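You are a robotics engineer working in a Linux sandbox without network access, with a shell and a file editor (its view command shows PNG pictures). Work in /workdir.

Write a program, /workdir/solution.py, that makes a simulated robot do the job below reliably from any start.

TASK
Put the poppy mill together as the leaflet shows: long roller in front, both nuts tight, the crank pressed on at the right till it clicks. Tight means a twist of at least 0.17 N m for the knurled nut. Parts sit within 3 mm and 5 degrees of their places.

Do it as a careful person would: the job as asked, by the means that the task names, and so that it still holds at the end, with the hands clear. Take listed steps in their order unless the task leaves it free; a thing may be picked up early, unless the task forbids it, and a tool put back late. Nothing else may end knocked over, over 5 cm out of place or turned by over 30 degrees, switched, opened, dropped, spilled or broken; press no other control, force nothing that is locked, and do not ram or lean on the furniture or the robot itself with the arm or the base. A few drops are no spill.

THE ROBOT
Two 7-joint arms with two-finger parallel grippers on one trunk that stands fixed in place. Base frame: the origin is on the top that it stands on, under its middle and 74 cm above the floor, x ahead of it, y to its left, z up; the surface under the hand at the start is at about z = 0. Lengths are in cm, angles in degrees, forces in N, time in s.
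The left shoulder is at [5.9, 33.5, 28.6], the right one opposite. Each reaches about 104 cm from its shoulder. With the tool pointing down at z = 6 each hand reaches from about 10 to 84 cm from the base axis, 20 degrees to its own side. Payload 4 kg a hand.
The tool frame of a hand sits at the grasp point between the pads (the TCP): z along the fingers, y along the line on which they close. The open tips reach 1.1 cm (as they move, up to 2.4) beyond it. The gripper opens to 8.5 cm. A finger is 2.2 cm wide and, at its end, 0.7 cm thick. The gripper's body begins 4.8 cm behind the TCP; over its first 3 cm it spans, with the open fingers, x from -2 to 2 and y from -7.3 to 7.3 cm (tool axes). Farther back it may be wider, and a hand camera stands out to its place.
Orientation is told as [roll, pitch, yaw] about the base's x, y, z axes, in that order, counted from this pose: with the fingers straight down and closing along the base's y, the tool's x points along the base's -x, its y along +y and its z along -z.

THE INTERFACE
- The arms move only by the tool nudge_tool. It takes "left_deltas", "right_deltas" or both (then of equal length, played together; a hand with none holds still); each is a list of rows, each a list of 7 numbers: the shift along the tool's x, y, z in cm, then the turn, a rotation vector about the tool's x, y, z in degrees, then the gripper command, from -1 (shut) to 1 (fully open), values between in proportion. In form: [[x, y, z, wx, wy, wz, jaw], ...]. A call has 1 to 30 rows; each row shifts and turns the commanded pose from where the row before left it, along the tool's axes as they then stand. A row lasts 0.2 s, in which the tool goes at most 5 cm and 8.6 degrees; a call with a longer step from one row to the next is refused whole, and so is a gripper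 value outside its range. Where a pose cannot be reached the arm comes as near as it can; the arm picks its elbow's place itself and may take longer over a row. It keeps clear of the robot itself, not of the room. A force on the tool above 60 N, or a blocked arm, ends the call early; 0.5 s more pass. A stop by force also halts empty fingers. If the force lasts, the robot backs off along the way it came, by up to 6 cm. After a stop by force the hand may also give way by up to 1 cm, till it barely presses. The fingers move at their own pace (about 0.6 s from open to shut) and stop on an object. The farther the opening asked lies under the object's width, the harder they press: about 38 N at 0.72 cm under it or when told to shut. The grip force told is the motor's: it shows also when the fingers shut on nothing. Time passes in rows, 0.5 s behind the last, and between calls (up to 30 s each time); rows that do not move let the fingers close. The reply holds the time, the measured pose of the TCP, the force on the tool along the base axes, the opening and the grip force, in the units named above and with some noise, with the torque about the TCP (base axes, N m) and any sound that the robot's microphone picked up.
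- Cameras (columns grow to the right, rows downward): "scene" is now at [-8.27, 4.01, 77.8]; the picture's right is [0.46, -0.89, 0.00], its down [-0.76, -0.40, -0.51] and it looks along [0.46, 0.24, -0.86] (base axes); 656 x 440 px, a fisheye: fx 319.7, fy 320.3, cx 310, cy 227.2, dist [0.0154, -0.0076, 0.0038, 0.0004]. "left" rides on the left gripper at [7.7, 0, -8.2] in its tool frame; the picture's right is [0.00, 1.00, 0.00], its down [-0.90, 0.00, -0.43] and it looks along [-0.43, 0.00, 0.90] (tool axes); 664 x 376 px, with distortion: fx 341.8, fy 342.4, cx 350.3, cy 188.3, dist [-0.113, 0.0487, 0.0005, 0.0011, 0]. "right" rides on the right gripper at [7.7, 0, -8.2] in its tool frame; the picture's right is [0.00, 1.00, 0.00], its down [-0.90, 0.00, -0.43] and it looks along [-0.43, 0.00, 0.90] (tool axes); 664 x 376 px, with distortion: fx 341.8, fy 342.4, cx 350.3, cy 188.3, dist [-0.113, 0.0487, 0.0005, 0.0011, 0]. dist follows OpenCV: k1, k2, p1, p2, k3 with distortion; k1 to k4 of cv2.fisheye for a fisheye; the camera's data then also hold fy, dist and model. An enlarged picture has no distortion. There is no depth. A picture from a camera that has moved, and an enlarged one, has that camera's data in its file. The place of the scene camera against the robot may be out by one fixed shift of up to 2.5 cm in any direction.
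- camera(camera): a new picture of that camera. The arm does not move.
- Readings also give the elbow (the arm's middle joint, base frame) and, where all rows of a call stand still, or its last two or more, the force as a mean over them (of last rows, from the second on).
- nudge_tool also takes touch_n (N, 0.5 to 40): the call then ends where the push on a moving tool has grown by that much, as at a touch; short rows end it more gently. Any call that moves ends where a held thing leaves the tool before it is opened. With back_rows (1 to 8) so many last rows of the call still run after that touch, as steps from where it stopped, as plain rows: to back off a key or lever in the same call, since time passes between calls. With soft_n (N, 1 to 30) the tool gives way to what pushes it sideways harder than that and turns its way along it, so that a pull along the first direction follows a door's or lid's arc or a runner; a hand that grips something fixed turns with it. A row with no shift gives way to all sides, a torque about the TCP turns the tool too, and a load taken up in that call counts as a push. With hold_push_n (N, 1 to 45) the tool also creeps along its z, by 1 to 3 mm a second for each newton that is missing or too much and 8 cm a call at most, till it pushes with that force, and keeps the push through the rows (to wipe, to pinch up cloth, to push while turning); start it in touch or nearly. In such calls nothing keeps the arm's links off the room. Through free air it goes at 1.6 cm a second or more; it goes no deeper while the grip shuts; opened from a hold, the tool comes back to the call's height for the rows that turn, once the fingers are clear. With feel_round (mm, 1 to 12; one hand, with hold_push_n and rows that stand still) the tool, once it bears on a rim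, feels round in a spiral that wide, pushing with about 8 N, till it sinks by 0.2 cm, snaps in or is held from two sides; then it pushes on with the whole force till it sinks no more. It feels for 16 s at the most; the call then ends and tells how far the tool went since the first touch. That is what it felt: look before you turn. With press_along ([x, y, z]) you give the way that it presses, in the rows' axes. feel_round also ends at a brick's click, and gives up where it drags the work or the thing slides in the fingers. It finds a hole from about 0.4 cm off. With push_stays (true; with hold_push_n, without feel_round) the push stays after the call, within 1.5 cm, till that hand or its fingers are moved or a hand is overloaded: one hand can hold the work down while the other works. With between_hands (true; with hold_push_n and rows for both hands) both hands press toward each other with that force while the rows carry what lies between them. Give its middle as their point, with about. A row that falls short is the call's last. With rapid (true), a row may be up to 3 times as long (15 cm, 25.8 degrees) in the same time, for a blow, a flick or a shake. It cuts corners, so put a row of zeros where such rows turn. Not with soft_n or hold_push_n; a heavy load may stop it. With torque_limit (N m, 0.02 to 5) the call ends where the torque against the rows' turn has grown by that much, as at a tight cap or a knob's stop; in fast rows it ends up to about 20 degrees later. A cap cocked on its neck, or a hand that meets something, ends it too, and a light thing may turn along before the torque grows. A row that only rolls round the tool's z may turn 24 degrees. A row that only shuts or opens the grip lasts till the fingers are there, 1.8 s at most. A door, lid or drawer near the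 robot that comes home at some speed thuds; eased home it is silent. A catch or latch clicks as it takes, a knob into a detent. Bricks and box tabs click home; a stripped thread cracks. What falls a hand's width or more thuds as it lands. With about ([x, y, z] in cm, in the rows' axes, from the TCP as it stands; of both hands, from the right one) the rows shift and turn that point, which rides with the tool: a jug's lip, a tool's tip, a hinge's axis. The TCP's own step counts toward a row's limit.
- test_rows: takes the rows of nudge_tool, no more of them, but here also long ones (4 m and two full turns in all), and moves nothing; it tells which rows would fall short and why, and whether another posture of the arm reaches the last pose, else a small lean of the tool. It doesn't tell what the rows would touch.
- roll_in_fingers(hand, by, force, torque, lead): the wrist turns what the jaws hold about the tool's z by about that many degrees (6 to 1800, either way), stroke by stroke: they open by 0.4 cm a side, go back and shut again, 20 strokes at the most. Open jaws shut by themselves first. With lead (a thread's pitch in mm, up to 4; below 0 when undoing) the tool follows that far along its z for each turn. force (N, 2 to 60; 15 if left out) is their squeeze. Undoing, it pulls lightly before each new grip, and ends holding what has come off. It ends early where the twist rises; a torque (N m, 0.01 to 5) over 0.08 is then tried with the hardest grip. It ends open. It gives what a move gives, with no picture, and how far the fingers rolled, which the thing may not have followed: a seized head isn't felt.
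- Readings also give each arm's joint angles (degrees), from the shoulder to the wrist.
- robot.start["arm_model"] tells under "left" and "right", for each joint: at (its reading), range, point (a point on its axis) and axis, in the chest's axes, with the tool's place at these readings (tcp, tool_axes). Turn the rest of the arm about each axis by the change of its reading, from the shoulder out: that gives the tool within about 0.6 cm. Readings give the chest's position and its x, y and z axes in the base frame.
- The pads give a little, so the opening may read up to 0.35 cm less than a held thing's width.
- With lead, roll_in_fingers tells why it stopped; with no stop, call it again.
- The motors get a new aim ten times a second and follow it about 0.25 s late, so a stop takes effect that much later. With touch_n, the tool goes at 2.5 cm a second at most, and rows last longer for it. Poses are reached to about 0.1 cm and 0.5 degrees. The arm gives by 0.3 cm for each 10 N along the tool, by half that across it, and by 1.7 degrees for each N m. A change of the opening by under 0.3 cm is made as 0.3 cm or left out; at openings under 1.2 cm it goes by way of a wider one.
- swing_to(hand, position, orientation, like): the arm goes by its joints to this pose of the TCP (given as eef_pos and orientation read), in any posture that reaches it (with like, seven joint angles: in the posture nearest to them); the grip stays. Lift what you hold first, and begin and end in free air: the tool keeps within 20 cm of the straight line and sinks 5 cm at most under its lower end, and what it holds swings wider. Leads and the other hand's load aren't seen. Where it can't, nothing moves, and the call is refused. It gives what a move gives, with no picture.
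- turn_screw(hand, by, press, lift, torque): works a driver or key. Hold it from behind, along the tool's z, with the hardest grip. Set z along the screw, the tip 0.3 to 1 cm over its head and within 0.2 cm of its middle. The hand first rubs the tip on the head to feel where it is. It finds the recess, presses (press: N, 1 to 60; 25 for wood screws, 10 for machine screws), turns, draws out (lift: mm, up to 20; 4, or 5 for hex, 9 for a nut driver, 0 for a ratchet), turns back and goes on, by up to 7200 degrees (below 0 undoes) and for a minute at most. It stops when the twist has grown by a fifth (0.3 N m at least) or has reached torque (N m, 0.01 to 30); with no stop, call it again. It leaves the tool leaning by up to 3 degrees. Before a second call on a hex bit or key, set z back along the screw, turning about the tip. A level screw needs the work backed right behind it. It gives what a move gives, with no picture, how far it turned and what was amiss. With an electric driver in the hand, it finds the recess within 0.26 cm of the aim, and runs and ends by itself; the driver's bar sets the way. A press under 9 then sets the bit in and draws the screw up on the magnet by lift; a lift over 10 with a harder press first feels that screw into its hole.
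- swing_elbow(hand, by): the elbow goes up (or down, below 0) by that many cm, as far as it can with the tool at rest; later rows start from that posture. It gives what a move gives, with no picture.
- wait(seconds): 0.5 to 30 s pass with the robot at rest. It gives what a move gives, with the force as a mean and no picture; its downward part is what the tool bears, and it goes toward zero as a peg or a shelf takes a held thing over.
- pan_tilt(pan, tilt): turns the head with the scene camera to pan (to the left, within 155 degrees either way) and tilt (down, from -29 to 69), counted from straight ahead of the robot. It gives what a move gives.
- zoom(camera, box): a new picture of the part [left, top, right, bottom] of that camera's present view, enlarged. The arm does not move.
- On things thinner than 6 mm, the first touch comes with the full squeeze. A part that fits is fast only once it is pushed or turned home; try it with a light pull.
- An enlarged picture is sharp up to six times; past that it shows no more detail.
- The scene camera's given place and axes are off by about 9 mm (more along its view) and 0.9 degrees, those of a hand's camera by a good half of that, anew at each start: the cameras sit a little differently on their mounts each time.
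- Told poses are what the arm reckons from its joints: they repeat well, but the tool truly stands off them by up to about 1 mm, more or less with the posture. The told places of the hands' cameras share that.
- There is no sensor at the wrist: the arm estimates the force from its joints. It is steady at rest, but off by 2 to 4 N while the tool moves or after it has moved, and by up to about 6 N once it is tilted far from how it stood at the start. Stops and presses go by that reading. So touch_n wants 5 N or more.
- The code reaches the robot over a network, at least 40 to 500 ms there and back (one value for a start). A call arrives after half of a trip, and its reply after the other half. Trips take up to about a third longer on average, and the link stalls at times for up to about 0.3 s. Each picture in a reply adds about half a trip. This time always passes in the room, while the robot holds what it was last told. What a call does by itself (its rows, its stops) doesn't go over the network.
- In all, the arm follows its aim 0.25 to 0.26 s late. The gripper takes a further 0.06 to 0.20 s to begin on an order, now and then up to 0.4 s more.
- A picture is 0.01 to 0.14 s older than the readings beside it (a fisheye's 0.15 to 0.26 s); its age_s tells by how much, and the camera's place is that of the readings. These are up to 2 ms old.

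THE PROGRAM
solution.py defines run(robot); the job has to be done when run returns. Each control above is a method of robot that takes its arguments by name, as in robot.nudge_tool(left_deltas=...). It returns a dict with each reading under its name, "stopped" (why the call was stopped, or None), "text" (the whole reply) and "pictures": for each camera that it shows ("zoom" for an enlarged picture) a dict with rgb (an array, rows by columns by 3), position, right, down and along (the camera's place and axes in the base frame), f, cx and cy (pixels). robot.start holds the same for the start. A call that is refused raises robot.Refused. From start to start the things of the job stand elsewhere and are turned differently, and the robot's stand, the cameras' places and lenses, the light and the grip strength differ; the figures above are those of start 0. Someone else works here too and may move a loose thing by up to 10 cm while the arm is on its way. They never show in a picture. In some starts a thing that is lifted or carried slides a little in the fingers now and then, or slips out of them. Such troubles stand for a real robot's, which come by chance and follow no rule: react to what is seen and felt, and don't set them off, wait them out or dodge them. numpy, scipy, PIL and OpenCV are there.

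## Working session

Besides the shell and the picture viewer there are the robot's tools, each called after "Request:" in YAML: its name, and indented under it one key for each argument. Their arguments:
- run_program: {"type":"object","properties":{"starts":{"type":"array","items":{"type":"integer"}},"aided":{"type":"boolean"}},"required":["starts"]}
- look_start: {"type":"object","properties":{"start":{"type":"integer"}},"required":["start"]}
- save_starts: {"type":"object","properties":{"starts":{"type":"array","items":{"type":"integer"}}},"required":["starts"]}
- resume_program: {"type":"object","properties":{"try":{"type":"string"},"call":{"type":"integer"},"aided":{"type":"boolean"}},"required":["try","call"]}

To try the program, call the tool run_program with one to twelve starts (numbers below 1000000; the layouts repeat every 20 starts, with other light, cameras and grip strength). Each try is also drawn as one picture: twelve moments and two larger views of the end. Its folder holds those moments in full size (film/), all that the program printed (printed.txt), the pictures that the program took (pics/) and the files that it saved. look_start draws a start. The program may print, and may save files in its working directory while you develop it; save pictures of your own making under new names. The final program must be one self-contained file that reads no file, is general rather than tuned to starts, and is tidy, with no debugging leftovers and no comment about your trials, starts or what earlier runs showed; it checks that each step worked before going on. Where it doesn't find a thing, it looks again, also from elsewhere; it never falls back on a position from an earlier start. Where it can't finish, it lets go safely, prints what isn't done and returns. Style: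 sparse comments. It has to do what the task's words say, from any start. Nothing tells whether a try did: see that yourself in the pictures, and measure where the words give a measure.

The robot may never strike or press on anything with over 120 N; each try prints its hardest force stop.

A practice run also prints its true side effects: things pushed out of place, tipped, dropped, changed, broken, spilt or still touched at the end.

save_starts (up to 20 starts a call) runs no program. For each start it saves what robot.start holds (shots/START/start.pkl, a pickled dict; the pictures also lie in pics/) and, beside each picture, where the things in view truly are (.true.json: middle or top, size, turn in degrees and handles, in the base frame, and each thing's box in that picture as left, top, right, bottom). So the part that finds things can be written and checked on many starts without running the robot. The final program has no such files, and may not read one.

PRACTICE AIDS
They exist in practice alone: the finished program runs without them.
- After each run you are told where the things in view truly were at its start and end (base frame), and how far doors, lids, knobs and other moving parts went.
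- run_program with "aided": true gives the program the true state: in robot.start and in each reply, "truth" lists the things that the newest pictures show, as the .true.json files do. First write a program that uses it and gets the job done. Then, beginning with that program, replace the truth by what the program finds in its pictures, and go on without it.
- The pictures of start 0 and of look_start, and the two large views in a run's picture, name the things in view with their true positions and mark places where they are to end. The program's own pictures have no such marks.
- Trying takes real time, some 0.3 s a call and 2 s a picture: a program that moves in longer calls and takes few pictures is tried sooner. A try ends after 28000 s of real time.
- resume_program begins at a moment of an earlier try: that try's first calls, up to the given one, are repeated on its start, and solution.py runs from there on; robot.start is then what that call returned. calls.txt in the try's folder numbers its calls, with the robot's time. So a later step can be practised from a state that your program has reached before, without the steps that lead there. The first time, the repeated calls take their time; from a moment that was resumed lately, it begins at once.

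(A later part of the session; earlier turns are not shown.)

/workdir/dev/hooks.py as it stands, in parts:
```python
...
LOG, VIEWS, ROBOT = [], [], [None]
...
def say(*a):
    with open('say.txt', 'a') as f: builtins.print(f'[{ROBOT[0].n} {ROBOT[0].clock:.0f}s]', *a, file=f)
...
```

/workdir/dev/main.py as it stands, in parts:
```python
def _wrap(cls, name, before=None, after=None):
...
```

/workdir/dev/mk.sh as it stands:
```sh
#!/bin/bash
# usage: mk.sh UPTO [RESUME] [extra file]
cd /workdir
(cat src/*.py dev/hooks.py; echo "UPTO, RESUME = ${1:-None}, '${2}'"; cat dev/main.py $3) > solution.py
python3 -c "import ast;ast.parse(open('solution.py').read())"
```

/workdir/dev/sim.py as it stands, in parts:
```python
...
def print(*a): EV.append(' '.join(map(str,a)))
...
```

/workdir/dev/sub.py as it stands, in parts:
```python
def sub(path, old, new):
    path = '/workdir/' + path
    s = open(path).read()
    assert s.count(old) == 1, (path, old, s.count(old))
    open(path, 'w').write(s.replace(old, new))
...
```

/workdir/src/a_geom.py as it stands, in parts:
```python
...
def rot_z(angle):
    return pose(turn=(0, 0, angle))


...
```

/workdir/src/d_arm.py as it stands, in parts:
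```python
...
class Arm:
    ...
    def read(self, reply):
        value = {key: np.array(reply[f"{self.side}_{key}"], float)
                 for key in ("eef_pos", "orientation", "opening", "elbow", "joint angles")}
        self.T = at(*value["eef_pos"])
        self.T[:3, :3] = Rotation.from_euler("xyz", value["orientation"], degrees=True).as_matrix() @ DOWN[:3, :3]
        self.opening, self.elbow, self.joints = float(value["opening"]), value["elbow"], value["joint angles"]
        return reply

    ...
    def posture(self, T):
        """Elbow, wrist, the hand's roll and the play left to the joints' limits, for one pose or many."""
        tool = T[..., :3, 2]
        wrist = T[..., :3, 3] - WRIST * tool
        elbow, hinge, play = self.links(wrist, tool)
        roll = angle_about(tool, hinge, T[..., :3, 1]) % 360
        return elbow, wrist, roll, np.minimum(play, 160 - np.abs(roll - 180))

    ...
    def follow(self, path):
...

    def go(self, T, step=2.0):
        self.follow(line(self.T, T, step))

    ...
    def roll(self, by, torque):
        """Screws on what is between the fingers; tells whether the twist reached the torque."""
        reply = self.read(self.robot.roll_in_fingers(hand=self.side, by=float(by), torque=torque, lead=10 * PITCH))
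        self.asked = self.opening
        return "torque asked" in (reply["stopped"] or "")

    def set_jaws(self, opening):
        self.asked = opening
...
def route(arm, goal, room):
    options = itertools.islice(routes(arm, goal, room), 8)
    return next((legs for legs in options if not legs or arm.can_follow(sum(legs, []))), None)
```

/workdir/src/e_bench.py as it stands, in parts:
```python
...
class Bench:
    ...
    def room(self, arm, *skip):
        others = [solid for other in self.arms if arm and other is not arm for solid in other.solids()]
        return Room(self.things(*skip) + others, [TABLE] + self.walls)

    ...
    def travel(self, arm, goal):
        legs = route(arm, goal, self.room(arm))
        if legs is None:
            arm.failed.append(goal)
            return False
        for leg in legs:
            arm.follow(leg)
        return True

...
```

```bash
cd /workdir; awk -F'[][ ]' '$2>=205 && $2<=275' runs/026_start206/say.txt | cut -c1-220; cat dev/hooks.py dev/main.py
```

```text
[209 361s]   travel left True [39.63 -4.33 17.94] err [-0.09 -0.    0.05  0.2   0.    0.04] elbow off 3 [42, 33, -10] 0.1s
[210 361s]   match sight nut [0.64 0.86]
[210 361s]   sight hold [-0.14  0.01  0.11] [-0.   -1.09  0.12]
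[210 361s]   match <lambda> body [0.85 0.07]
[210 361s]   anchor [ 0.09  0.03 -0.03 -0.01  0.01 -0.03]
[213 366s]   feel short 0.61 err [-0.05 -0.04 -0.61 -0.1  -0.09  0.13] F [-0.6, 0.0, 2.1]
[214 376s]   roll 240 0.27 False 240.0 z 16.77
[215 376s]   match <lambda> body [0.87 0.32]
[215 376s]   anchor [ 0.11  0.1  -0.08 -0.03  0.02  0.02]
[215 376s]   match check nut [0.82 1.  ]
[215 376s] CHECK nut 1 [  0.01   5.72  13.98  -0.81  -0.22 -14.63]
[217 435s]   roll 720 0.27 False 720.0 z 16.68
[218 435s]   match <lambda> body [0.88 0.32]
[218 435s]   anchor [ 0.13  0.09 -0.09 -0.03  0.02  0.04]
[218 435s]   match check nut [0.8 1. ]
[218 435s] CHECK nut 1 [  0.02   5.72  13.79  -0.99  -0.64 -14.63]
[220 494s]   roll 720 0.27 False 720.0 z 16.59
[221 494s]   match <lambda> body [0.88 0.32]
[221 494s]   anchor [ 0.13  0.07 -0.09 -0.02  0.02  0.03]
[221 494s]   match check nut [0.82 1.  ]
[221 494s] CHECK nut 1 [  0.03   5.72  13.59  -1.    -0.94 -14.5 ]
[223 548s]   roll 720 0.27 True 487.0 z 16.45
[224 548s]   match <lambda> body [0.9  0.14]
[224 548s]   anchor [ 0.02  0.07 -0.02 -0.    0.01  0.01]
[224 548s]   match check nut [0.87 1.  ]
[224 548s] CHECK nut 1 [  0.02   5.68  13.42  -0.08  -0.82 -13.87]
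[226 561s]   roll 120 0.27 True 1.0 z 16.28
[227 561s]   match <lambda> body [0.89 0.13]
[227 561s]   anchor [ 0.05  0.08 -0.02 -0.    0.01  0.04]
[227 561s]   match check nut [0.86 1.  ]
[227 561s] CHECK nut 1 [  0.02   5.68  13.43   0.08  -0.81 -13.51]
[228 563s] ==== STEP right nut
[228 563s] choose nut 2 right w 2.45 open 4.65 pick [39.07 20.25  2.79] tilt 0 roll 205 play 38 put [ 39.62 -15.73  16.74] tilt 0 roll 207 play 41 0.5s
[230 568s]   travel left True [41.72 46.   41.05] err [ 0.08  0.02  0.08  0.2  -0.1   0.04] elbow off 2 [-36, 10, -20] 0.0s
[232 575s]   travel right True [39.07 20.25 10.79] err [-0.03  0.13 -0.09  0.   -0.2   0.22] elbow off 7 [48, 55, -23] 0.1s
[233 575s]   match inspect nut [0.65 1.  ]
[233 575s]   inspect nut 2 [39.13 20.18  0.05 -0.07  0.12  5.43] moved [0.11 2.22]
[236 580s]   feel short 0.09 err [ 0.04 -0.01 -0.09  0.3   0.24 -0.37] F [1.1, -0.1, 0.4]
[237 581s]   jaws 0.0 2.49 F [0.8, -0.2, 0.7]
[242 590s]   travel right True [ 39.62 -15.73  17.94] err [-0.01  0.04  0.08 -0.2   0.   -0.06] elbow off 4 [13, 20, -19] 0.1s
[243 590s]   match sight nut [0.63 1.  ]
[243 590s]   sight hold [-0.09  0.01  0.17] [-0.3  -1.64 -0.1 ]
[243 590s]   match <lambda> body [0.94 0.08]
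[243 590s]   anchor [ 0.04 -0.04 -0.02  0.01  0.    0.02]
[246 594s]   feel short 0.65 err [ 0.06 -0.1  -0.65 -0.21  0.16 -0.05] F [0.7, 1.9, 0.6]
[247 616s]   roll 240 0.27 False 240.0 z 16.85
[248 616s]   match <lambda> body [0.86 0.37]
[248 616s]   anchor [-0.02  0.05 -0.04  0.   -0.   -0.02]
[248 616s]   match check nut [0.79 1.  ]
[248 616s] CHECK nut 2 [  0.01  -5.73  14.     0.51   0.93 -29.95]
[250 678s]   roll 720 0.27 False 720.0 z 16.51
[251 678s]   match <lambda> body [0.87 0.35]
[251 678s]   anchor [-0.02  0.03 -0.04  0.   -0.   -0.01]
[251 678s]   match check nut [0.79 1.  ]
[251 678s] CHECK nut 2 [  0.01  -5.73  13.81   0.33   1.27 -29.39]
[253 739s]   roll 720 0.27 False 720.0 z 16.33
[254 739s]   match <lambda> body [0.87 0.36]
[254 739s]   anchor [-0.03  0.02 -0.06  0.    0.   -0.03]
[254 739s]   match check nut [0.81 1.  ]
[254 739s] CHECK nut 2 [  0.01  -5.73  13.6    0.47   1.11 -28.94]
[256 783s]   roll 720 0.27 True 461.0 z 16.26
[257 783s]   match <lambda> body [0.9  0.31]
[257 783s]   anchor [-0.02  0.07 -0.05  0.   -0.   -0.06]
[257 783s]   match check nut [0.83 1.  ]
[257 783s] CHECK nut 2 [  0.01  -5.72  13.48   0.8   -0.15 -28.96]
[259 798s]   roll 120 0.27 True 60.0 z 16.24
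[260 798s]   match <lambda> body [0.71 0.14]
[260 798s]   anchor [-0.02  0.07 -0.02 -0.01  0.   -0.01]
[260 798s]   match check nut [0.8 1. ]
[260 798s] CHECK nut 2 [  0.02  -5.69  13.46  -0.04  -0.48 -29.02]
[261 799s] ==== STEP crank
[261 799s] choose crank right w 2.2 open 4.4 pick [ 46.44 -45.     2.77] tilt 1 roll 289 play 21 put [ 37.75 -19.18  11.22] tilt 0 roll 114 play 28 0.3s
[269 799s]   travel right False [ 46.35 -45.11  10.76] err [-19.05  23.54  -5.14   0.27   0.92  42.09] elbow off 18 [] 0.9s
[269 799s] choose crank right w 2.2 open 4.4 pick [ 46.44 -45.     2.77] tilt 1 roll 109 play 21 put [ 37.75 -19.18  11.22] tilt 0 roll 294 play 28 0.1s


# ================= development hooks
import pickle, time, os
np.set_printoptions(precision=2, suppress=True, linewidth=200)
class Counting:
    def __init__(s, robot, n=0): s._r, s.n, s.start, s.Refused, s.clock = robot, n, robot.start, robot.Refused, 0; s.last=None
    def __getattr__(s, k):
        f = getattr(s._r, k)
        def call(**kw):
            s.n += 1
            r = f(**kw)
            s.clock = r.get('clock', s.clock); s.last = r
            if 'truth' in r: s.truth = r['truth']
            if k == 'test_rows' and any('fall short' in q for q in r): LOG.append((s.n, k, {}, r['text']))
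            if k not in ('zoom', 'camera', 'test_rows'):
                LOG.append((s.n, k, {a: b for a, b in kw.items() if 'deltas' not in a}, r['text']))
                st = r.get('stopped') or ''
                if st and 'as much as was asked' not in st and 'torque asked' not in st or r.get('heard'): say('   >', k, st[:110], r.get('heard'))
            return r
        return call
LOG, VIEWS, ROBOT = [], [], [None]
import builtins
def say(*a):
    with open('say.txt', 'a') as f: builtins.print(f'[{ROBOT[0].n} {ROBOT[0].clock:.0f}s]', *a, file=f)
def print(*a):
    say('PRINT', *a); builtins.print(f'[{ROBOT[0].n}]', *a, flush=True)
def six(T): return np.r_[T[:3, 3], turn_of(T)]
def overlay(view, objs, hiders=()):
    im = np.ascontiguousarray(view.rgb[:, :, ::-1]).copy()
    for k, (sh, T) in enumerate(objs):
        P, _ = view.edge_spots(sh, T, list(hiders), sh.radius / 40)
        for u in view.project(apply(T, P)): im[int(round(u[1])), int(round(u[0]))] = (255, 255, 0)
    return im if view.tool is None else np.ascontiguousarray(im[::-1, ::-1])
_match = match
def match(view, shape, T, others):
    r = _match(view, shape, T, others)
    name = ([n for n, k in KINDS.items() if k.shape is shape] + ['stub'])[0]
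    import inspect as _i
    who = _i.stack()[1].function
    if who not in ('find', 'settle', 'find_again'):
        if name == 'crank' and who == 'check' and r[0] < 0.4: return r
        say('  match', who, name, np.round(r[:2], 2))
        if view.tool is not None:
            cv2.imwrite(f'o{ROBOT[0].n:03d}_{name.replace(" ", "_")}.jpg', overlay(view, [(shape, T)], others))
    return r
_find = find
def find(view, kind, lies, area, others, spread=ON_TABLE):
    r = _find(view, kind, lies, area, others, spread)
    name = [n for n, k in KINDS.items() if k is kind][0]
    say('  find', view.camera.name, name, round(r[0], 2), None if r[1] is None else six(r[1]))
    if r[1] is not None and view.tool is not None: cv2.imwrite(f'o{ROBOT[0].n:03d}_find_{name.replace(" ", "_")}.jpg', overlay(view, [(kind.shape, r[1])], others))
    return r
_picture = Arm.picture
def picture(self, points=None):
    v = _picture(self, points)
    VIEWS.append(dict(n=ROBOT[0].n, rgb=cv2.imencode('.png', v.rgb)[1], f=v.f, centre=v.centre, told=v.told, tool=v.tool, fix=self.camera.fix.T.copy(), side=self.side, opening=self.opening, table=v.table, held=self.held, hold=self.hold, places=dict(JOB[0].places)))
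    return v
Arm.picture = picture
JOB = [None]
_head = Bench.head_view
def head_view(self):
    v = _head(self)
    VIEWS.append(dict(n=ROBOT[0].n, rgb=cv2.imencode('.png', v.rgb)[1], f=v.f, centre=v.centre, told=v.told, tool=None, fix=self.head.fix.T.copy(), side='scene', table=v.table, places=dict(self.places), arms=[(a.T, a.elbow, a.opening) for a in self.arms]))
    return v
Bench.head_view = head_view
_look_round = Bench.look_round
def look_round(self, point, *skip):
    self._looks = _look_round(self, point, *skip); say('  looks', len(self._looks), 'at', point)
    return self._looks
Bench.look_round = look_round
_cand = Bench.candidates
def candidates(self, looks, name, point, fallen):
    t0 = time.process_time(); r = _cand(self, looks, name, point, fallen); top = sorted(r, key=lambda f: -f[0])
    shown = []
    for f in top:
        if len(shown) < 3 and all(max(apart(f[3], g[3])) > 8 for g in shown): shown.append(f); say('  cand', name, fallen, np.round(f[:3], 2), six(f[3]), f'{time.process_time() - t0:.1f}s')
    if top: cv2.imwrite(f'o{ROBOT[0].n:03d}_seek{int(fallen)}.jpg', np.hstack([overlay(v, [(PARTS[name].shape, top[0][3])], h) for v, h in looks]))
    return r
Bench.candidates = candidates
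def finish_logs():
    with open('log.txt', 'w') as f:
        for n, k, kw, t in LOG: f.write(f'--- {n} {k} {kw}\n{t}\n')
    import resource; say('MEM', resource.getrusage(resource.RUSAGE_SELF).ru_maxrss >> 10, 'CPU', round(time.process_time()))
    pickle.dump(VIEWS, open('views.pkl', 'wb'))


def _wrap(cls, name, before=None, after=None):
    f = getattr(cls, name)
    def g(self, *a, **k):
        t0 = time.process_time()
        if before: before(self, *a, **k)
        r = f(self, *a, **k)
        if after: after(self, r, time.process_time() - t0, *a, **k)
        return r
    setattr(cls, name, g)
def _plan(self, p, dt, name, *a, **k):
    if 'here' in k: return
    name = p.name if p else name
    if p is None: say('choose', name, 'NONE', k, f'{dt:.1f}s'); return
    A, B = self.places[name] @ p.grip if name in self.places else p.arm.T, p.poses[-1] @ p.grip
    say('choose', name, p.arm.side, 'w', p.width, 'open', p.opening, 'pick', A[:3, 3], f'tilt {tilt_of(A):.0f} roll {p.arm.posture(A)[2]:.0f} play {p.arm.posture(A)[3]:.0f}',
        'put', B[:3, 3], f'tilt {tilt_of(B):.0f} roll {p.arm.posture(B)[2]:.0f} play {p.arm.posture(B)[3]:.0f}', f'{dt:.1f}s')
_wrap(Planner, 'choose', after=_plan)
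_wrap(Arm, 'feel', after=lambda s, r, dt, T, *a, **k: say('  feel short', round(r, 2), 'err', six(inv(T) @ s.T), 'F', ROBOT[0].last[s.side + '_ft_force']))
_wrap(Arm, 'set_jaws', after=lambda s, r, dt, o: say('  jaws', o, s.opening, 'F', ROBOT[0].last[s.side + '_ft_force']))
_wrap(Handler, 'sight', before=lambda s, arm, *a: setattr(s, '_h', arm.hold), after=lambda s, r, dt, arm, *a: say('  sight hold', (arm.hold - s._h)[:3, 3], turn_of(arm.hold @ inv(s._h))))
_wrap(Handler, 'locate', after=lambda s, r, dt, arm, view, anchor: (match(view, PARTS[anchor].shape, r, s.hiders(arm, anchor)), say('  anchor', six(inv(s.places[anchor]) @ r))))
_wrap(Handler, 'check', after=lambda s, r, dt, arm, name, *a: say('CHECK', name, six(r)))
_wrap(Handler, 'make_way', before=lambda s, name, *a: say('MAKE WAY', name))
_wrap(Job, 'attempt', before=lambda s, step: snapshot(s))
_wrap(Job, 'slide_in', after=lambda s, r, dt, arm, t: r or print('caught', arm.held))
_wrap(Arm, 'straighten', before=lambda s: setattr(s, '_e', s.joints), after=lambda s, r, dt: s._e is s.joints or say('  straighten', s.side, s._e, s.joints))
_wrap(Bench, 'find_again', before=lambda s: say('FIND AGAIN'))
_wrap(Arm, 'roll', after=lambda s, r, dt, by, tq: say('  roll', round(by), tq, r, ROBOT[0].last.get('fingers rolled'), 'z', s.T[2, 3]))
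_wrap(Arm, 'press', before=lambda s, *a: setattr(s, '_t', s.T), after=lambda s, r, dt, way, f: print('PRESS', r, LOG[-2][2]['hold_push_n'], np.round(LOG[-2][2]['press_along'], 1), 'went', round(way @ (s.T - s._t)[:3, 3], 2)))
_wrap(Bench, 'inspect', before=lambda s, arm, n: setattr(s, '_p', s.places[n]), after=lambda s, r, dt, arm, n: say('  inspect', n, six(s.places[n]), 'moved', np.round(apart(s._p, s.places[n]), 2)))
_wrap(Bench, 'travel', after=lambda s, r, dt, arm, goal: say('  travel', arm.side, r, goal[:3, 3], 'err', six(inv(goal) @ arm.T), 'elbow off', round(float(np.linalg.norm(arm.elbow - arm.posture(arm.T)[0]))), [round(v) for v in ROBOT[0].last.get(arm.side + '_joint angles', [])[:3]], f'{dt:.1f}s'))
def snapshot(job):
    arms = [{k: v for k, v in a.__dict__.items() if k != 'robot'} for a in job.arms]
    flat = lambda c: dict(T=c.fix.T, table=c.table)
    for a in arms: a['camera'] = flat(a['camera'])
    d = {k: v for k, v in job.__dict__.items() if k not in ('robot', 'arms', 'head', 'trunk') and k[0] != '_'}
    pickle.dump((d, arms, flat(job.head)), open(f'state{ROBOT[0].n}.pkl', 'wb'))
def restore(robot, path):
    d, arms, head = pickle.load(open(path, 'rb'))
    start0 = pickle.load(open(os.path.dirname(path) + '/start.pkl', 'rb'))
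    now, robot.start = robot.start, start0
    job = Job(robot); job.__dict__.update(d); pickle.dump(start0, open('start.pkl', 'wb'))
    job.head.fix.T, job.head.table = head['T'], head['table']
    for a, s in zip(job.arms, arms):
        c = s.pop('camera'); a.__dict__.update(s); a.camera.fix.T, a.camera.table = c['T'], c['table']
    return job
_run = run
def run(robot):
    ROBOT[0] = robot = Counting(robot, int(RESUME.split('state')[-1][:-4]) if RESUME else 0)
    try:
        if RESUME:
            job = JOB[0] = restore(robot, '/workdir/runs/' + RESUME)
            try:
                for step in STEPS[len(job.fitted):UPTO]: job.fit(step)
                print('END')
            except Trouble as e: print('TROUBLE', e)
            job.finish()
        else:
            pickle.dump(dict(robot.start), open('start.pkl', 'wb'))
            del STEPS[len(STEPS) if UPTO is None else UPTO:]
            _run(robot)
        snapshot(JOB[0])
    finally: finish_logs()
_wrap(Job, '__init__', before=lambda s, r: JOB.__setitem__(0, s))
_wrap(Job, 'fit', before=lambda s, step: say('==== STEP', step.title))
_wrap(Handler, 'lay_down', before=lambda s, p: print('LAY', p.name, p.poses[-1][:2, 3].round(), [k for k, L in enumerate(PARTS[p.name].on_table) if np.allclose(L[2], p.way.poses[-1][2])]))
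```

```bash
cd /workdir; grep -n "right_joint\|right_elbow\|^--- " runs/026_start206/log.txt | awk '/^[0-9]+:--- (23[0-9]|24[0-9]|25[0-9]|26[0-3]) /{p=1} p' | head -100 | cut -c1-200; grep -A8 "^--- 262 " runs/026_start206/log.txt | cut -c1-600
```

```text
2901:--- 230 nudge_tool {}
2917:right_joint angles: [-40.3, 8.8, 5.6, 77.8, -0.9, 93.2, -25.8]
2918:right_elbow: [10.59, -37.6, 70.21]
2923:--- 232 nudge_tool {}
2939:right_joint angles: [48.3, 55.4, -23.1, 58.7, 20.0, 69.6, -36.2]
2940:right_elbow: [29.42, -7.6, 52.69]
2945:--- 235 nudge_tool {}
2961:right_joint angles: [48.6, 57.8, -22.6, 60.6, 21.3, 65.3, -34.9]
2962:right_elbow: [29.9, -6.8, 51.21]
2967:--- 236 nudge_tool {'touch_n': 10}
2983:right_joint angles: [48.3, 60.9, -21.9, 62.6, 21.8, 60.0, -34.8]
2984:right_elbow: [30.79, -6.0, 49.29]
2989:--- 237 nudge_tool {}
3007:right_joint angles: [48.3, 60.9, -21.9, 62.7, 21.8, 60.0, -34.8]
3008:right_elbow: [30.79, -6.0, 49.29]
3013:--- 238 nudge_tool {}
3029:right_joint angles: [48.7, 58.8, -22.0, 61.3, 21.0, 63.5, -34.9]
3030:right_elbow: [30.11, -6.41, 50.58]
3035:--- 240 nudge_tool {}
3051:right_joint angles: [49.8, 50.3, -24.5, 44.1, 18.6, 88.6, -31.3]
3052:right_elbow: [27.19, -8.8, 55.72]
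3057:--- 241 nudge_tool {}
3073:right_joint angles: [10.9, 14.9, -19.9, 103.4, 5.3, 62.5, -32.7]
3074:right_elbow: [16.52, -31.6, 69.3]
3079:--- 242 nudge_tool {}
3095:right_joint angles: [12.6, 19.8, -18.7, 109.9, 8.2, 51.7, -35.4]
3096:right_elbow: [19.79, -30.5, 68.18]
3101:--- 245 nudge_tool {}
3117:right_joint angles: [12.9, 18.5, -18.7, 111.0, 8.6, 50.1, -36.2]
3118:right_elbow: [19.0, -30.58, 68.5]
3123:--- 246 nudge_tool {'touch_n': 6}
3139:right_joint angles: [13.4, 19.7, -18.3, 112.2, 9.3, 47.8, -36.8]
3140:right_elbow: [19.69, -30.29, 68.31]
3146:--- 247 roll_in_fingers {'hand': 'right', 'by': 240.0, 'torque': 0.27, 'lead': 1.0}
3164:right_joint angles: [58.5, 21.2, 40.9, 114.0, -18.0, 49.4, -67.9]
3165:right_elbow: [14.7, -20.1, 67.69]
3171:--- 249 nudge_tool {}
3187:right_joint angles: [57.6, 22.2, 40.7, 112.5, -18.1, 51.5, -67.5]
3188:right_elbow: [15.31, -19.62, 67.41]
3193:--- 250 roll_in_fingers {'hand': 'right', 'by': 720.0, 'torque': 0.27, 'lead': 1.0}
3211:right_joint angles: [57.9, 22.5, 40.2, 112.7, -17.7, 50.9, -68.2]
3212:right_elbow: [15.41, -19.38, 67.29]
3218:--- 252 nudge_tool {}
3234:right_joint angles: [57.2, 22.2, 40.1, 112.8, -18.1, 50.9, -67.4]
3235:right_elbow: [15.41, -19.7, 67.39]
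3240:--- 253 roll_in_fingers {'hand': 'right', 'by': 720.0, 'torque': 0.27, 'lead': 1.0}
3258:right_joint angles: [57.3, 22.4, 40.0, 113.2, -18.5, 50.3, -67.5]
3259:right_elbow: [15.41, -19.49, 67.3]
3265:--- 255 nudge_tool {}
3281:right_joint angles: [57.1, 22.4, 40.1, 113.0, -18.4, 50.6, -67.3]
3282:right_elbow: [15.49, -19.6, 67.3]
3287:--- 256 roll_in_fingers {'hand': 'right', 'by': 720.0, 'torque': 0.27, 'lead': 1.0}
3305:right_joint angles: [66.0, 25.9, 53.0, 113.3, -25.7, 53.0, -103.6]
3306:right_elbow: [14.39, -16.11, 66.2]
3313:--- 258 nudge_tool {}
3329:right_joint angles: [65.9, 25.9, 53.1, 113.4, -25.6, 53.0, -103.5]
3330:right_elbow: [14.39, -16.11, 66.2]
3335:--- 259 roll_in_fingers {'hand': 'right', 'by': 120.0, 'torque': 0.27, 'lead': 1.0}
3353:right_joint angles: [74.8, 33.8, 70.5, 113.3, -37.4, 60.1, -157.6]
3354:right_elbow: [13.2, -10.19, 63.2]
3361:--- 261 nudge_tool {}
3379:right_joint angles: [74.8, 33.8, 70.5, 113.3, -37.4, 60.1, -157.6]
3380:right_elbow: [13.2, -10.19, 63.2]
3385:--- 262 test_rows {}
3387:--- 263 test_rows {}
3389:--- 264 test_rows {}
3391:--- 265 test_rows {}
3393:--- 266 test_rows {}
3395:--- 267 test_rows {}
3397:--- 268 test_rows {}
3399:--- 269 test_rows {}
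3401:--- 270 test_rows {}
3403:--- 271 test_rows {}
3405:--- 272 test_rows {}
3407:--- 273 test_rows {}
3409:--- 274 test_rows {}
3411:--- 275 test_rows {}
3413:--- 276 test_rows {}
3415:--- 277 test_rows {}
3417:--- 278 test_rows {}
3419:--- 279 test_rows {}
3421:--- 280 test_rows {}
3423:--- 281 test_rows {}
3425:--- 282 test_rows {}
3427:--- 283 test_rows {}
3429:--- 284 test_rows {}
3431:--- 285 test_rows {}
3433:--- 286 test_rows {}
3435:--- 287 test_rows {}
3437:--- 288 test_rows {}
3439:--- 289 test_rows {}
3441:--- 290 test_rows {}
3443:--- 291 test_rows {}
3445:--- 292 test_rows {}
3447:--- 293 test_rows {}
3449:--- 294 test_rows {}
3451:--- 295 test_rows {}
3453:--- 296 test_rows {}
3455:--- 297 test_rows {}
3457:--- 298 test_rows {}
--- 262 test_rows {}
right hand would fall short: row 7, 8, 9, 10, 11, 12, 13, 14, 15, 16, 17, 18, 19, 20, 21 (row 7: joint 6, 7 at its end (1 is at the shoulder); short by 0.7 cm and 8.0 degrees; another posture of the arm reaches the last pose)
--- 263 test_rows {}
right hand would fall short: row 7, 8, 9, 10, 11, 12, 13, 14, 15, 16, 17, 18, 19, 20 (row 7: joint 6, 7 at its end (1 is at the shoulder); short by 0.5 cm and 6.0 degrees; another posture of the arm reaches the last pose)
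--- 264 test_rows {}
right hand would fall short: row 7, 8, 9, 10, 11, 12, 13, 14, 15, 16, 17, 18, 19 (row 7: joint 6, 7 at its end (1 is at the shoulder); short by 0.6 cm and 7.0 degrees; another posture of the arm reaches the last pose)
--- 265 test_rows {}
right hand would fall short: row 7, 8, 9, 10, 11, 12, 13, 14, 15, 16, 17, 18 (row 7: joint 6, 7 at its end (1 is at the shoulder); short by 1.0 cm and 11.0 degrees; another posture of the arm reaches the last pose)
--- 266 test_rows {}
```

```bash
cd /workdir; grep -n "right_orient\|right_joint\|^--- " runs/026_start206/log.txt | awk '/^[0-9]+:--- (24[6-9]|25[0-9]|26[0-1]) /{p=1} /--- 262/{p=0} p' | cut -c1-200; grep -A24 "^--- 259 " runs/026_start206/log.txt | cut -c1-400; for r in runs/026_start20[1-8]; do grep -A22 "roll_in_fingers" $r/log.txt | grep "^--- \|joint angles" | awk '/^---/{h=$5; gsub(/[^a-z]/,"",h); n=$2} $1 ~ "^"h {print n, $0}' | tail -10; echo; done
```

```text
3123:--- 246 nudge_tool {'touch_n': 6}
3134:right_orientation: [-0.1, 1.8, 179.9]
3139:right_joint angles: [13.4, 19.7, -18.3, 112.2, 9.3, 47.8, -36.8]
3146:--- 247 roll_in_fingers {'hand': 'right', 'by': 240.0, 'torque': 0.27, 'lead': 1.0}
3158:right_orientation: [-1.7, 0.4, 120.2]
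3164:right_joint angles: [58.5, 21.2, 40.9, 114.0, -18.0, 49.4, -67.9]
3171:--- 249 nudge_tool {}
3182:right_orientation: [-0.2, 0.2, 120.2]
3187:right_joint angles: [57.6, 22.2, 40.7, 112.5, -18.1, 51.5, -67.5]
3193:--- 250 roll_in_fingers {'hand': 'right', 'by': 720.0, 'torque': 0.27, 'lead': 1.0}
3205:right_orientation: [-0.1, 0.7, 120.3]
3211:right_joint angles: [57.9, 22.5, 40.2, 112.7, -17.7, 50.9, -68.2]
3218:--- 252 nudge_tool {}
3229:right_orientation: [-0.3, 0.2, 120.3]
3234:right_joint angles: [57.2, 22.2, 40.1, 112.8, -18.1, 50.9, -67.4]
3240:--- 253 roll_in_fingers {'hand': 'right', 'by': 720.0, 'torque': 0.27, 'lead': 1.0}
3252:right_orientation: [-0.5, 0.1, 120.1]
3258:right_joint angles: [57.3, 22.4, 40.0, 113.2, -18.5, 50.3, -67.5]
3265:--- 255 nudge_tool {}
3276:right_orientation: [-0.4, 0.1, 120.1]
3281:right_joint angles: [57.1, 22.4, 40.1, 113.0, -18.4, 50.6, -67.3]
3287:--- 256 roll_in_fingers {'hand': 'right', 'by': 720.0, 'torque': 0.27, 'lead': 1.0}
3299:right_orientation: [-0.4, 0.1, 76.2]
3305:right_joint angles: [66.0, 25.9, 53.0, 113.3, -25.7, 53.0, -103.6]
3313:--- 258 nudge_tool {}
3324:right_orientation: [-0.4, 0.1, 76.2]
3329:right_joint angles: [65.9, 25.9, 53.1, 113.4, -25.6, 53.0, -103.5]
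3335:--- 259 roll_in_fingers {'hand': 'right', 'by': 120.0, 'torque': 0.27, 'lead': 1.0}
3347:right_orientation: [0.1, 0.0, 9.5]
3353:right_joint angles: [74.8, 33.8, 70.5, 113.3, -37.4, 60.1, -157.6]
3361:--- 261 nudge_tool {}
3373:right_orientation: [0.1, 0.0, 9.5]
3379:right_joint angles: [74.8, 33.8, 70.5, 113.3, -37.4, 60.1, -157.6]
--- 259 roll_in_fingers {'hand': 'right', 'by': 120.0, 'torque': 0.27, 'lead': 1.0}
clock: 798.2
left_eef_pos: [41.7, 45.94, 40.97]
left_orientation: [-0.2, -0.1, 90.4]
left_ft_force: [-0.4, 1.2, -0.4]
left_mean force: [-0.32, 1.18, -0.38]
left_moment: [-0.31, 0.01, 0.02]
left_opening: 3.6
left_finger_force: 0.0
left_joint angles: [-35.7, 9.8, -19.5, 77.4, 3.3, 93.0, 106.2]
left_elbow: [11.29, 37.46, 70.1]
right_eef_pos: [39.68, -15.63, 16.24]
right_orientation: [0.1, 0.0, 9.5]
right_ft_force: [0.4, 1.8, -0.9]
right_mean force: [0.55, 1.81, -0.88]
right_moment: [-0.24, 0.22, -0.02]
right_opening: 3.72
right_finger_force: 0.0
right_joint angles: [74.8, 33.8, 70.5, 113.3, -37.4, 60.1, -157.6]
right_elbow: [13.2, -10.19, 63.2]
chest position: [0.01, 0.0, 28.59]
chest axes: [[1.0, 0.0, 0.0], [0.0, 1.0, 0.0], [0.0, 0.0, 1.0]]
head pan, tilt: [-0.1, 62.0]
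fingers rolled: 60.0
strokes: 3
179 right_joint angles: [65.6, 31.5, 30.3, 95.0, -16.9, 56.8, -105.1]
182 right_joint angles: [63.8, 31.9, 29.1, 94.0, -17.6, 58.1, -104.5]
185 right_joint angles: [63.3, 32.5, 29.1, 93.7, -18.4, 58.6, -104.0]
188 right_joint angles: [55.2, 30.9, 15.9, 93.9, -9.9, 56.2, -38.8]
191 right_joint angles: [55.3, 31.0, 16.1, 93.5, -9.9, 56.7, -40.8]
213 left_joint angles: [23.1, 53.6, -63.1, 76.7, 49.1, 76.5, 168.4]
216 left_joint angles: [44.0, 41.2, -15.6, 74.2, 11.6, 66.8, 14.1]
219 left_joint angles: [44.5, 40.8, -14.5, 75.5, 10.9, 65.1, 15.1]
222 left_joint angles: [36.7, 43.3, -29.9, 75.3, 22.4, 67.1, 69.8]
225 left_joint angles: [36.3, 43.7, -30.4, 75.0, 22.6, 67.4, 71.6]

202 right_joint angles: [60.4, 30.5, 22.1, 94.4, -11.5, 56.2, -95.1]
205 right_joint angles: [58.1, 31.3, 21.1, 93.2, -13.5, 58.0, -93.4]
208 right_joint angles: [58.6, 31.9, 21.3, 92.6, -12.8, 58.6, -94.4]
211 right_joint angles: [52.4, 30.9, 11.9, 93.1, -7.6, 56.8, -51.7]
214 right_joint angles: [52.9, 31.1, 12.8, 93.0, -8.1, 56.9, -55.4]
254 left_joint angles: [25.5, 51.5, -57.7, 75.3, 44.4, 75.8, 156.8]
257 left_joint angles: [25.6, 51.2, -55.3, 74.4, 41.0, 74.6, 159.7]
260 left_joint angles: [25.7, 51.0, -54.5, 74.9, 40.6, 73.8, 160.0]
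263 left_joint angles: [35.2, 44.2, -32.7, 75.0, 24.1, 67.7, 78.7]
266 left_joint angles: [35.2, 44.2, -32.9, 75.0, 24.3, 67.8, 79.4]

174 left_joint angles: [6.0, 45.9, -64.4, 93.2, 42.3, 68.5, 116.0]
177 left_joint angles: [11.3, 41.0, -53.7, 93.1, 35.5, 64.7, 121.0]
180 left_joint angles: [11.6, 40.2, -52.1, 93.6, 34.1, 63.2, 122.8]
183 left_joint angles: [29.5, 31.5, -21.2, 94.8, 13.2, 55.7, 24.8]
186 left_joint angles: [28.2, 32.3, -23.5, 94.0, 14.7, 57.1, 32.6]
208 right_joint angles: [76.9, 32.6, 65.6, 109.7, -36.8, 60.1, -175.1]
211 right_joint angles: [76.9, 35.2, 66.8, 108.1, -37.3, 62.4, -174.8]
214 right_joint angles: [77.3, 35.4, 67.2, 108.5, -37.7, 62.0, -174.7]
217 right_joint angles: [60.8, 25.7, 38.3, 107.9, -19.7, 53.1, -72.3]
220 right_joint angles: [64.9, 27.0, 44.5, 108.2, -23.3, 54.1, -94.9]

237 right_joint angles: [56.3, 26.7, 23.3, 101.3, -13.4, 53.5, -42.6]
240 right_joint angles: [56.8, 27.2, 24.0, 100.8, -13.5, 54.0, -42.5]
243 right_joint angles: [56.5, 28.1, 23.1, 99.8, -12.3, 55.1, -44.2]
246 right_joint angles: [64.3, 29.8, 35.1, 100.3, -19.6, 56.4, -93.6]
249 right_joint angles: [63.8, 29.5, 34.7, 100.6, -19.6, 56.1, -93.3]
303 right_joint angles: [56.6, 21.6, 41.4, 113.3, -21.0, 51.1, -169.0]
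306 right_joint angles: [73.8, 32.5, 68.8, 112.6, -35.5, 60.0, -153.7]
309 right_joint angles: [73.5, 32.3, 67.9, 112.9, -35.2, 59.3, -153.7]
312 right_joint angles: [58.5, 23.6, 42.3, 112.1, -19.6, 52.0, -50.1]
315 right_joint angles: [62.5, 24.9, 48.4, 112.8, -23.4, 52.4, -73.2]

214 left_joint angles: [14.2, 48.7, -63.9, 87.6, 46.5, 71.7, 170.0]
217 left_joint angles: [14.9, 48.5, -62.2, 86.4, 44.5, 71.7, 172.1]
220 left_joint angles: [15.2, 48.5, -61.7, 86.3, 44.3, 71.7, 172.7]
223 left_joint angles: [26.2, 39.2, -37.3, 86.5, 26.3, 63.2, 85.9]
226 left_joint angles: [25.5, 39.6, -38.2, 86.6, 26.3, 63.1, 88.2]
247 right_joint angles: [58.5, 21.2, 40.9, 114.0, -18.0, 49.4, -67.9]
250 right_joint angles: [57.9, 22.5, 40.2, 112.7, -17.7, 50.9, -68.2]
253 right_joint angles: [57.3, 22.4, 40.0, 113.2, -18.5, 50.3, -67.5]
256 right_joint angles: [66.0, 25.9, 53.0, 113.3, -25.7, 53.0, -103.6]
259 right_joint angles: [74.8, 33.8, 70.5, 113.3, -37.4, 60.1, -157.6]

185 right_joint angles: [58.7, 26.8, 26.2, 101.5, -14.1, 53.5, -87.0]
188 right_joint angles: [57.1, 28.1, 24.5, 99.5, -13.2, 55.9, -87.9]
191 right_joint angles: [56.8, 27.9, 24.7, 99.9, -14.4, 55.6, -86.8]
194 right_joint angles: [50.1, 27.4, 14.3, 99.6, -8.0, 54.4, -40.3]
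197 right_joint angles: [51.8, 27.5, 16.9, 99.8, -9.5, 54.2, -50.4]
219 left_joint angles: [35.5, 50.8, -42.2, 65.4, 31.7, 73.5, 91.0]
222 left_joint angles: [39.8, 50.2, -34.8, 62.7, 26.8, 75.2, 94.4]
225 left_joint angles: [39.8, 50.0, -33.9, 63.0, 25.6, 74.6, 95.5]
228 left_joint angles: [53.4, 45.0, -3.8, 65.5, 3.3, 69.4, -18.8]
231 left_joint angles: [52.4, 45.6, -5.2, 64.8, 3.6, 69.9, -15.2]

206 right_joint angles: [59.2, 26.8, 26.9, 101.5, -14.5, 53.7, -71.0]
209 right_joint angles: [58.5, 27.7, 27.0, 100.6, -15.7, 55.0, -69.8]
212 right_joint angles: [59.0, 28.0, 26.8, 100.7, -14.6, 54.4, -71.3]
215 right_joint angles: [70.2, 31.5, 45.2, 101.6, -26.9, 57.4, -130.9]
218 right_joint angles: [70.7, 32.2, 45.9, 100.8, -26.5, 58.7, -133.9]
237 right_joint angles: [65.1, 23.7, 50.4, 113.7, -22.7, 51.4, -77.7]
240 right_joint angles: [62.9, 24.3, 48.9, 112.5, -23.0, 53.2, -77.2]
243 right_joint angles: [62.2, 24.5, 47.9, 112.5, -22.9, 52.9, -77.2]
246 right_joint angles: [70.9, 29.9, 63.0, 113.1, -32.3, 56.9, -111.8]
249 right_joint angles: [71.1, 29.9, 63.0, 113.2, -32.3, 56.7, -112.4]
```

```bash
cd /workdir; cat runs/02[3-6]_start*/say.txt | grep "travel .* True" | sed 's/.*elbow off \([0-9]*\).*/\1/' | sort -n | uniq -c; grep -h "straighten" runs/02[3-6]_start*/say.txt | head -30
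```

```text
     45 0
     55 1
     53 2
     55 3
     51 4
     44 5
     37 6
     41 7
     25 8
     22 9
     17 10
     14 11
      7 12
      3 13
     10 14
      6 15
      7 16
      2 17
      2 18
      6 19
      5 20
      2 21
      1 22
      1 23
      1 27
      1 28
[3 5s]   straighten left [ -9.   17.1 -50.3  62.   13.5 106.2  97.4] [ 22.9  12.   -0.8  63.   -0.1 105.2 110.1]
[6 14s]   straighten right [144.9 -22.7 103.2  64.3  23.1 109.1  90. ] [ 18.4  11.9   8.3  63.1  -1.9 105.4 111.9]
[31 66s]   straighten left [ 29.5  13.9  66.7  79.3 -13.   95.  -77.5] [-23.5   9.2  -4.   77.7   0.6  93.1 -93.4]
[46 89s]   straighten right [  7.2  14.8  71.   79.4 -14.   95.5 -86.9] [ -42.5    8.9    3.4   77.8   -0.4   93.4 -102.9]
[5 10s]   straighten right [-29.   18.6 -57.2  61.9  16.4 106.9  95.1] [ 10.7  11.6   5.5  63.2  -1.4 105.2 111.4]
[30 57s]   straighten left [ 49.3  11.1  50.6  78.4  -8.6  94.5 -92.2] [  10.5    9.3    1.    77.2   -0.3   93.7 -101.7]
[5 7s]   straighten right [ -2.4  15.4 -39.2  61.7  10.1 106.2 100.7] [ 24.4  12.    1.2  62.7  -0.4 105.5 110.3]
[30 54s]   straighten left [ 16.3  10.6  46.2  78.1  -7.7  94.5 -84.3] [-20.4   9.1  -0.5  77.    0.1  93.6 -93.1]
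[51 82s]   straighten right [-6.6 10.1 49.1 79.7 -8.1 93.5  5.7] [-50.3   8.8  -5.8  78.2   0.7  92.9  -4.4]
[5 13s]   straighten right [140.  -21.2 106.6  64.4  21.2 108.1  92.1] [ 14.1  12.    9.9  63.   -2.2 105.5 112.3]
[30 73s]   straighten left [ 23.1  11.5  55.3  78.8  -9.4  94.4 -82.5] [-21.6   9.1  -2.   77.4   0.4  93.4 -93.7]
[45 102s]   straighten right [  5.6  14.7  69.4  79.1 -14.3  95.5 -87.5] [ -44.7    9.1    1.2   77.7   -0.6   93.2 -103.3]
[3 6s]   straighten left [-14.   18.  -52.8  61.3  14.6 107.1  96.6] [ 21.4  12.    2.7  62.7  -0.8 105.5 110.7]
[6 10s]   straighten right [ -2.2  14.8 -37.3  62.2   9.5 105.6 101.6] [ 23.4  11.7   0.7  63.2   0.  105.  110.5]
[31 63s]   straighten left [ 21.1  16.4  74.   78.7 -15.6  96.6 -89.1] [ -33.     9.3   -1.3   76.9    0.6   94.  -108. ]
[52 92s]   straighten right [-5.7 11.5 50.8 78.3 -8.8 94.5 -6.3] [-46.9   9.5  -2.4  77.1   0.4  93.5 -17. ]
[5 8s]   straighten right [-18.7  15.9 -45.4  62.4  11.7 105.6  99.2] [ 15.8  11.3   5.9  63.9  -1.4 104.4 111.4]
[30 56s]   straighten left [ 16.4  10.   46.3  79.4  -7.4  93.5 -84.1] [-21.7   9.   -1.1  77.9  -0.2  93.2 -92.4]
[60 96s]   straighten right [ -5.6  10.6  49.7  78.8  -8.   94.  -15.3] [-48.3   9.1  -4.5  77.5   0.9  93.3 -25.6]
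[5 9s]   straighten right [   6.9   12.9   42.9   64.5   -9.2  105.6 -100.3] [ -18.    11.4    7.5   63.7   -1.6  104.7 -108.2]
[30 70s]   straighten left [ 28.4  12.8  64.2  79.6 -11.9  94.6 -78.7] [-23.6   9.   -3.4  77.6   0.1  93.4 -92.8]
[3 10s]   straighten left [146.4 -23.6 100.2  64.5  24.6 109.2  88.7] [ 21.1  11.6   8.4  63.2  -1.7 105.1 112. ]
[30 71s]   straighten left [  7.8  15.9  73.5  79.1 -15.4  96.1 -83. ] [ -44.8    9.1    0.8   77.3   -0.1   93.7 -101. ]
[45 99s]   straighten right [  6.9  15.   70.6  79.1 -14.3  95.8 -83.4] [-45.6   9.2  -0.5  77.3  -0.2  93.7 -99.9]
[54 121s]   straighten left [-90.5  18.5 -65.1  76.   16.7  95.7  -3. ] [-47.7   9.4  -2.9  77.2   0.4  93.7  13.6]
[5 8s]   straighten right [-23.9  17.5 -52.6  62.   14.4 106.4  96.8] [ 14.4  11.5   6.3  63.3  -1.5 105.  111.4]
[30 60s]   straighten left [ 10.1  11.5  54.7  78.4  -9.3  95.  -94.8] [ -33.5    9.2   -1.6   77.1    0.4   94.  -106.1]
[45 86s]   straighten right [  6.5  14.6  69.4  78.9 -13.5  95.7 -88.2] [ -43.2    8.9    2.1   77.5    0.    93.6 -103.9]
[54 106s]   straighten left [-49.3  11.7 -37.3  76.5   7.   94.  -21.1] [-20.5   8.9  -0.3  77.5   0.   93.6 -13.9]
[3 7s]   straighten left [-32.7  18.2 -54.9  61.8  15.5 106.8  95.9] [  7.9  11.6   8.3  63.2  -1.9 105.2 111.8]
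```

```bash
cd /workdir; cat dev/sub.py; cat > /tmp/e.py <<'EOF'
exec(open('/workdir/dev/sub.py').read())
sub('src/d_arm.py', '''        self.asked = self.opening
        return "torque asked" in (reply["stopped"] or "")
''', '''        self.asked = self.opening
        self.unwind()
        return "torque asked" in (reply["stopped"] or "")
''')
sub('src/d_arm.py', '''    def go(self, T, step=2.0):
''', '''    def unwind(self):
        """Turns the last joint back from its stop."""
        back = self.outward * (np.clip(self.joints[6], -70, 70) - self.joints[6])
        if abs(back) > 20:
            self.follow([self.T @ rot_z(turn) for turn in np.linspace(0, back, int(abs(back) / 20) + 2)[1:]])

    def raise_elbow(self):
        """Brings the elbow back up if it has strayed; tells whether it had."""
        strayed = np.linalg.norm(self.elbow - self.posture(self.T)[0]) > 9
        if strayed:
            with contextlib.suppress(self.robot.Refused):
                self.read(self.robot.swing_elbow(hand=self.side, by=20.0))
        return strayed

    def go(self, T, step=2.0):
''')
sub('src/e_bench.py', '''        legs = route(arm, goal, self.room(arm))
        if legs is None:
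''', '''        legs = route(arm, goal, self.room(arm))
        if legs is None and arm.raise_elbow():
            legs = route(arm, goal, self.room(arm))
        if legs is None:
''')
EOF
python3 /tmp/e.py
cat >> dev/main.py <<'EOF'
_wrap(Arm, 'raise_elbow', before=lambda s: setattr(s, '_e', s.joints), after=lambda s, r, dt: r and say('  raise elbow', s.side, s._e, s.joints))
EOF
cat > /tmp/x.py <<'EOF'
_restore = restore
def restore(robot, path):
    job = _restore(robot, path)
    a = job.arms[1]
    print('roll', a.posture(a.T)[2:], a.joints)
    a.unwind(); print(a.joints, a.posture(a.T)[2:], a.elbow, a.posture(a.T)[0])
    a.raise_elbow(); print(a.joints, a.posture(a.T)[2:], a.elbow, ROBOT[0].last['text'][-300:])
    return job
EOF
dev/mk.sh None 026_start206/state261.pkl /tmp/x.py
```

```text
def sub(path, old, new):
    path = '/workdir/' + path
    s = open(path).read()
    assert s.count(old) == 1, (path, old, s.count(old))
    open(path, 'w').write(s.replace(old, new))
def between(path, start, end, new):
    path = '/workdir/' + path
    s = open(path).read()
    assert s.count(start) == 1, (path, start, s.count(start))
    a = s.index(start); b = s.index(end, a) if end else len(s)
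    open(path, 'w').write(s[:a] + new + s[b:])
```

Request:
resume_program:
  try: "026_start206"
  call: 261

```text
start 206: the program ran to its end; ended at 972 s after 93 calls; force stops 0; side effects: none; picture: runs/027_start206/film.png
truly, at the start (base frame, cm): meal scuttle middle [22.7, -9.9, 2.5], turned 119.0 degrees; long roller middle [31.7, -33.6, 2.8], turned 23.0 degrees; short roller middle [24.5, -35.2, 2.8], turned 23.0 degrees; axle keeper middle [48.3, -6.2, 1.6], turned 174.0 degrees; axle keeper middle [22.2, 3.1, 1.6], turned -74.0 degrees; seed hopper middle [53.8, 13.0, 4.3], turned 164.0 degrees; hopper cover middle [46.7, -26.9, 1.8], turned -112.0 degrees; knurled nut middle [42.7, 11.9, 0.8], turned -104.0 degrees; knurled nut middle [39.2, 20.3, 0.8], turned -93.0 degrees; mill crank middle [44.7, -42.1, 1.1], turned 142.0 degrees; roller rest middle [27.9, -33.7, 1.6], turned -67.0 degrees; leaflet middle [67.4, -38.8, 13.3], turned -90.0 degrees
truly, at the end (base frame, cm): meal scuttle middle [38.3, -10.1, 3.7], turned -90.0 degrees; long roller middle [37.9, -11.3, 9.6], turned -180.0 degrees; short roller middle [41.6, -10.0, 9.6], turned -180.0 degrees; axle keeper middle [39.8, -4.3, 11.8], turned 90.0 degrees; axle keeper middle [39.8, -15.7, 11.8], turned -90.0 degrees; seed hopper middle [39.8, -10.0, 15.9], turned 90.0 degrees; hopper cover middle [39.8, -10.2, 21.2], turned -90.0 degrees; knurled nut middle [39.8, -4.3, 14.2], turned -121.0 degrees; knurled nut middle [39.8, -15.7, 14.2], turned -132.0 degrees; mill crank middle [37.9, -20.2, 6.3], turned 175.0 degrees
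[261] roll (np.float64(17.625809931760156), np.float64(-2.374190068239841)) [  74.8   33.8   70.5  113.3  -37.4   60.1 -157.6]
[262] [  31.3   20.     5.4  111.7   -2.4   48.5 -107.1] (np.float64(289.8812404098992), np.float64(40.353306827060685)) [ 18.6  -26.01  68.1 ] [ 18.85 -26.37  68.11]
[262] [  31.3   20.     5.4  111.7   -2.4   48.5 -107.1] (np.float64(289.8812404098992), np.float64(40.353306827060685)) [ 18.6  -26.01  68.1 ] rce: 0.1
right_joint angles: [31.3, 20.0, 5.4, 111.7, -2.4, 48.5, -107.1]
right_elbow: [18.6, -26.01, 68.1]
right joints allow a turn about the tool's z of: [140.0, -360.0]
chest position: [0.01, 0.0, 28.59]
chest axes: [[1.0, 0.0, 0.0], [0.0, 1.0, 0.0], [0.0, 0.0, 1.0]]
head pan, tilt: [-0.1, 62.0]
[282] PRESS True 19 [ 1. -0.  0.] went 0.19
[286] crank: the crank sits 0.0 cm and 5 degrees off its place
[289] crank: the crank isn't where it was
[352] END
```

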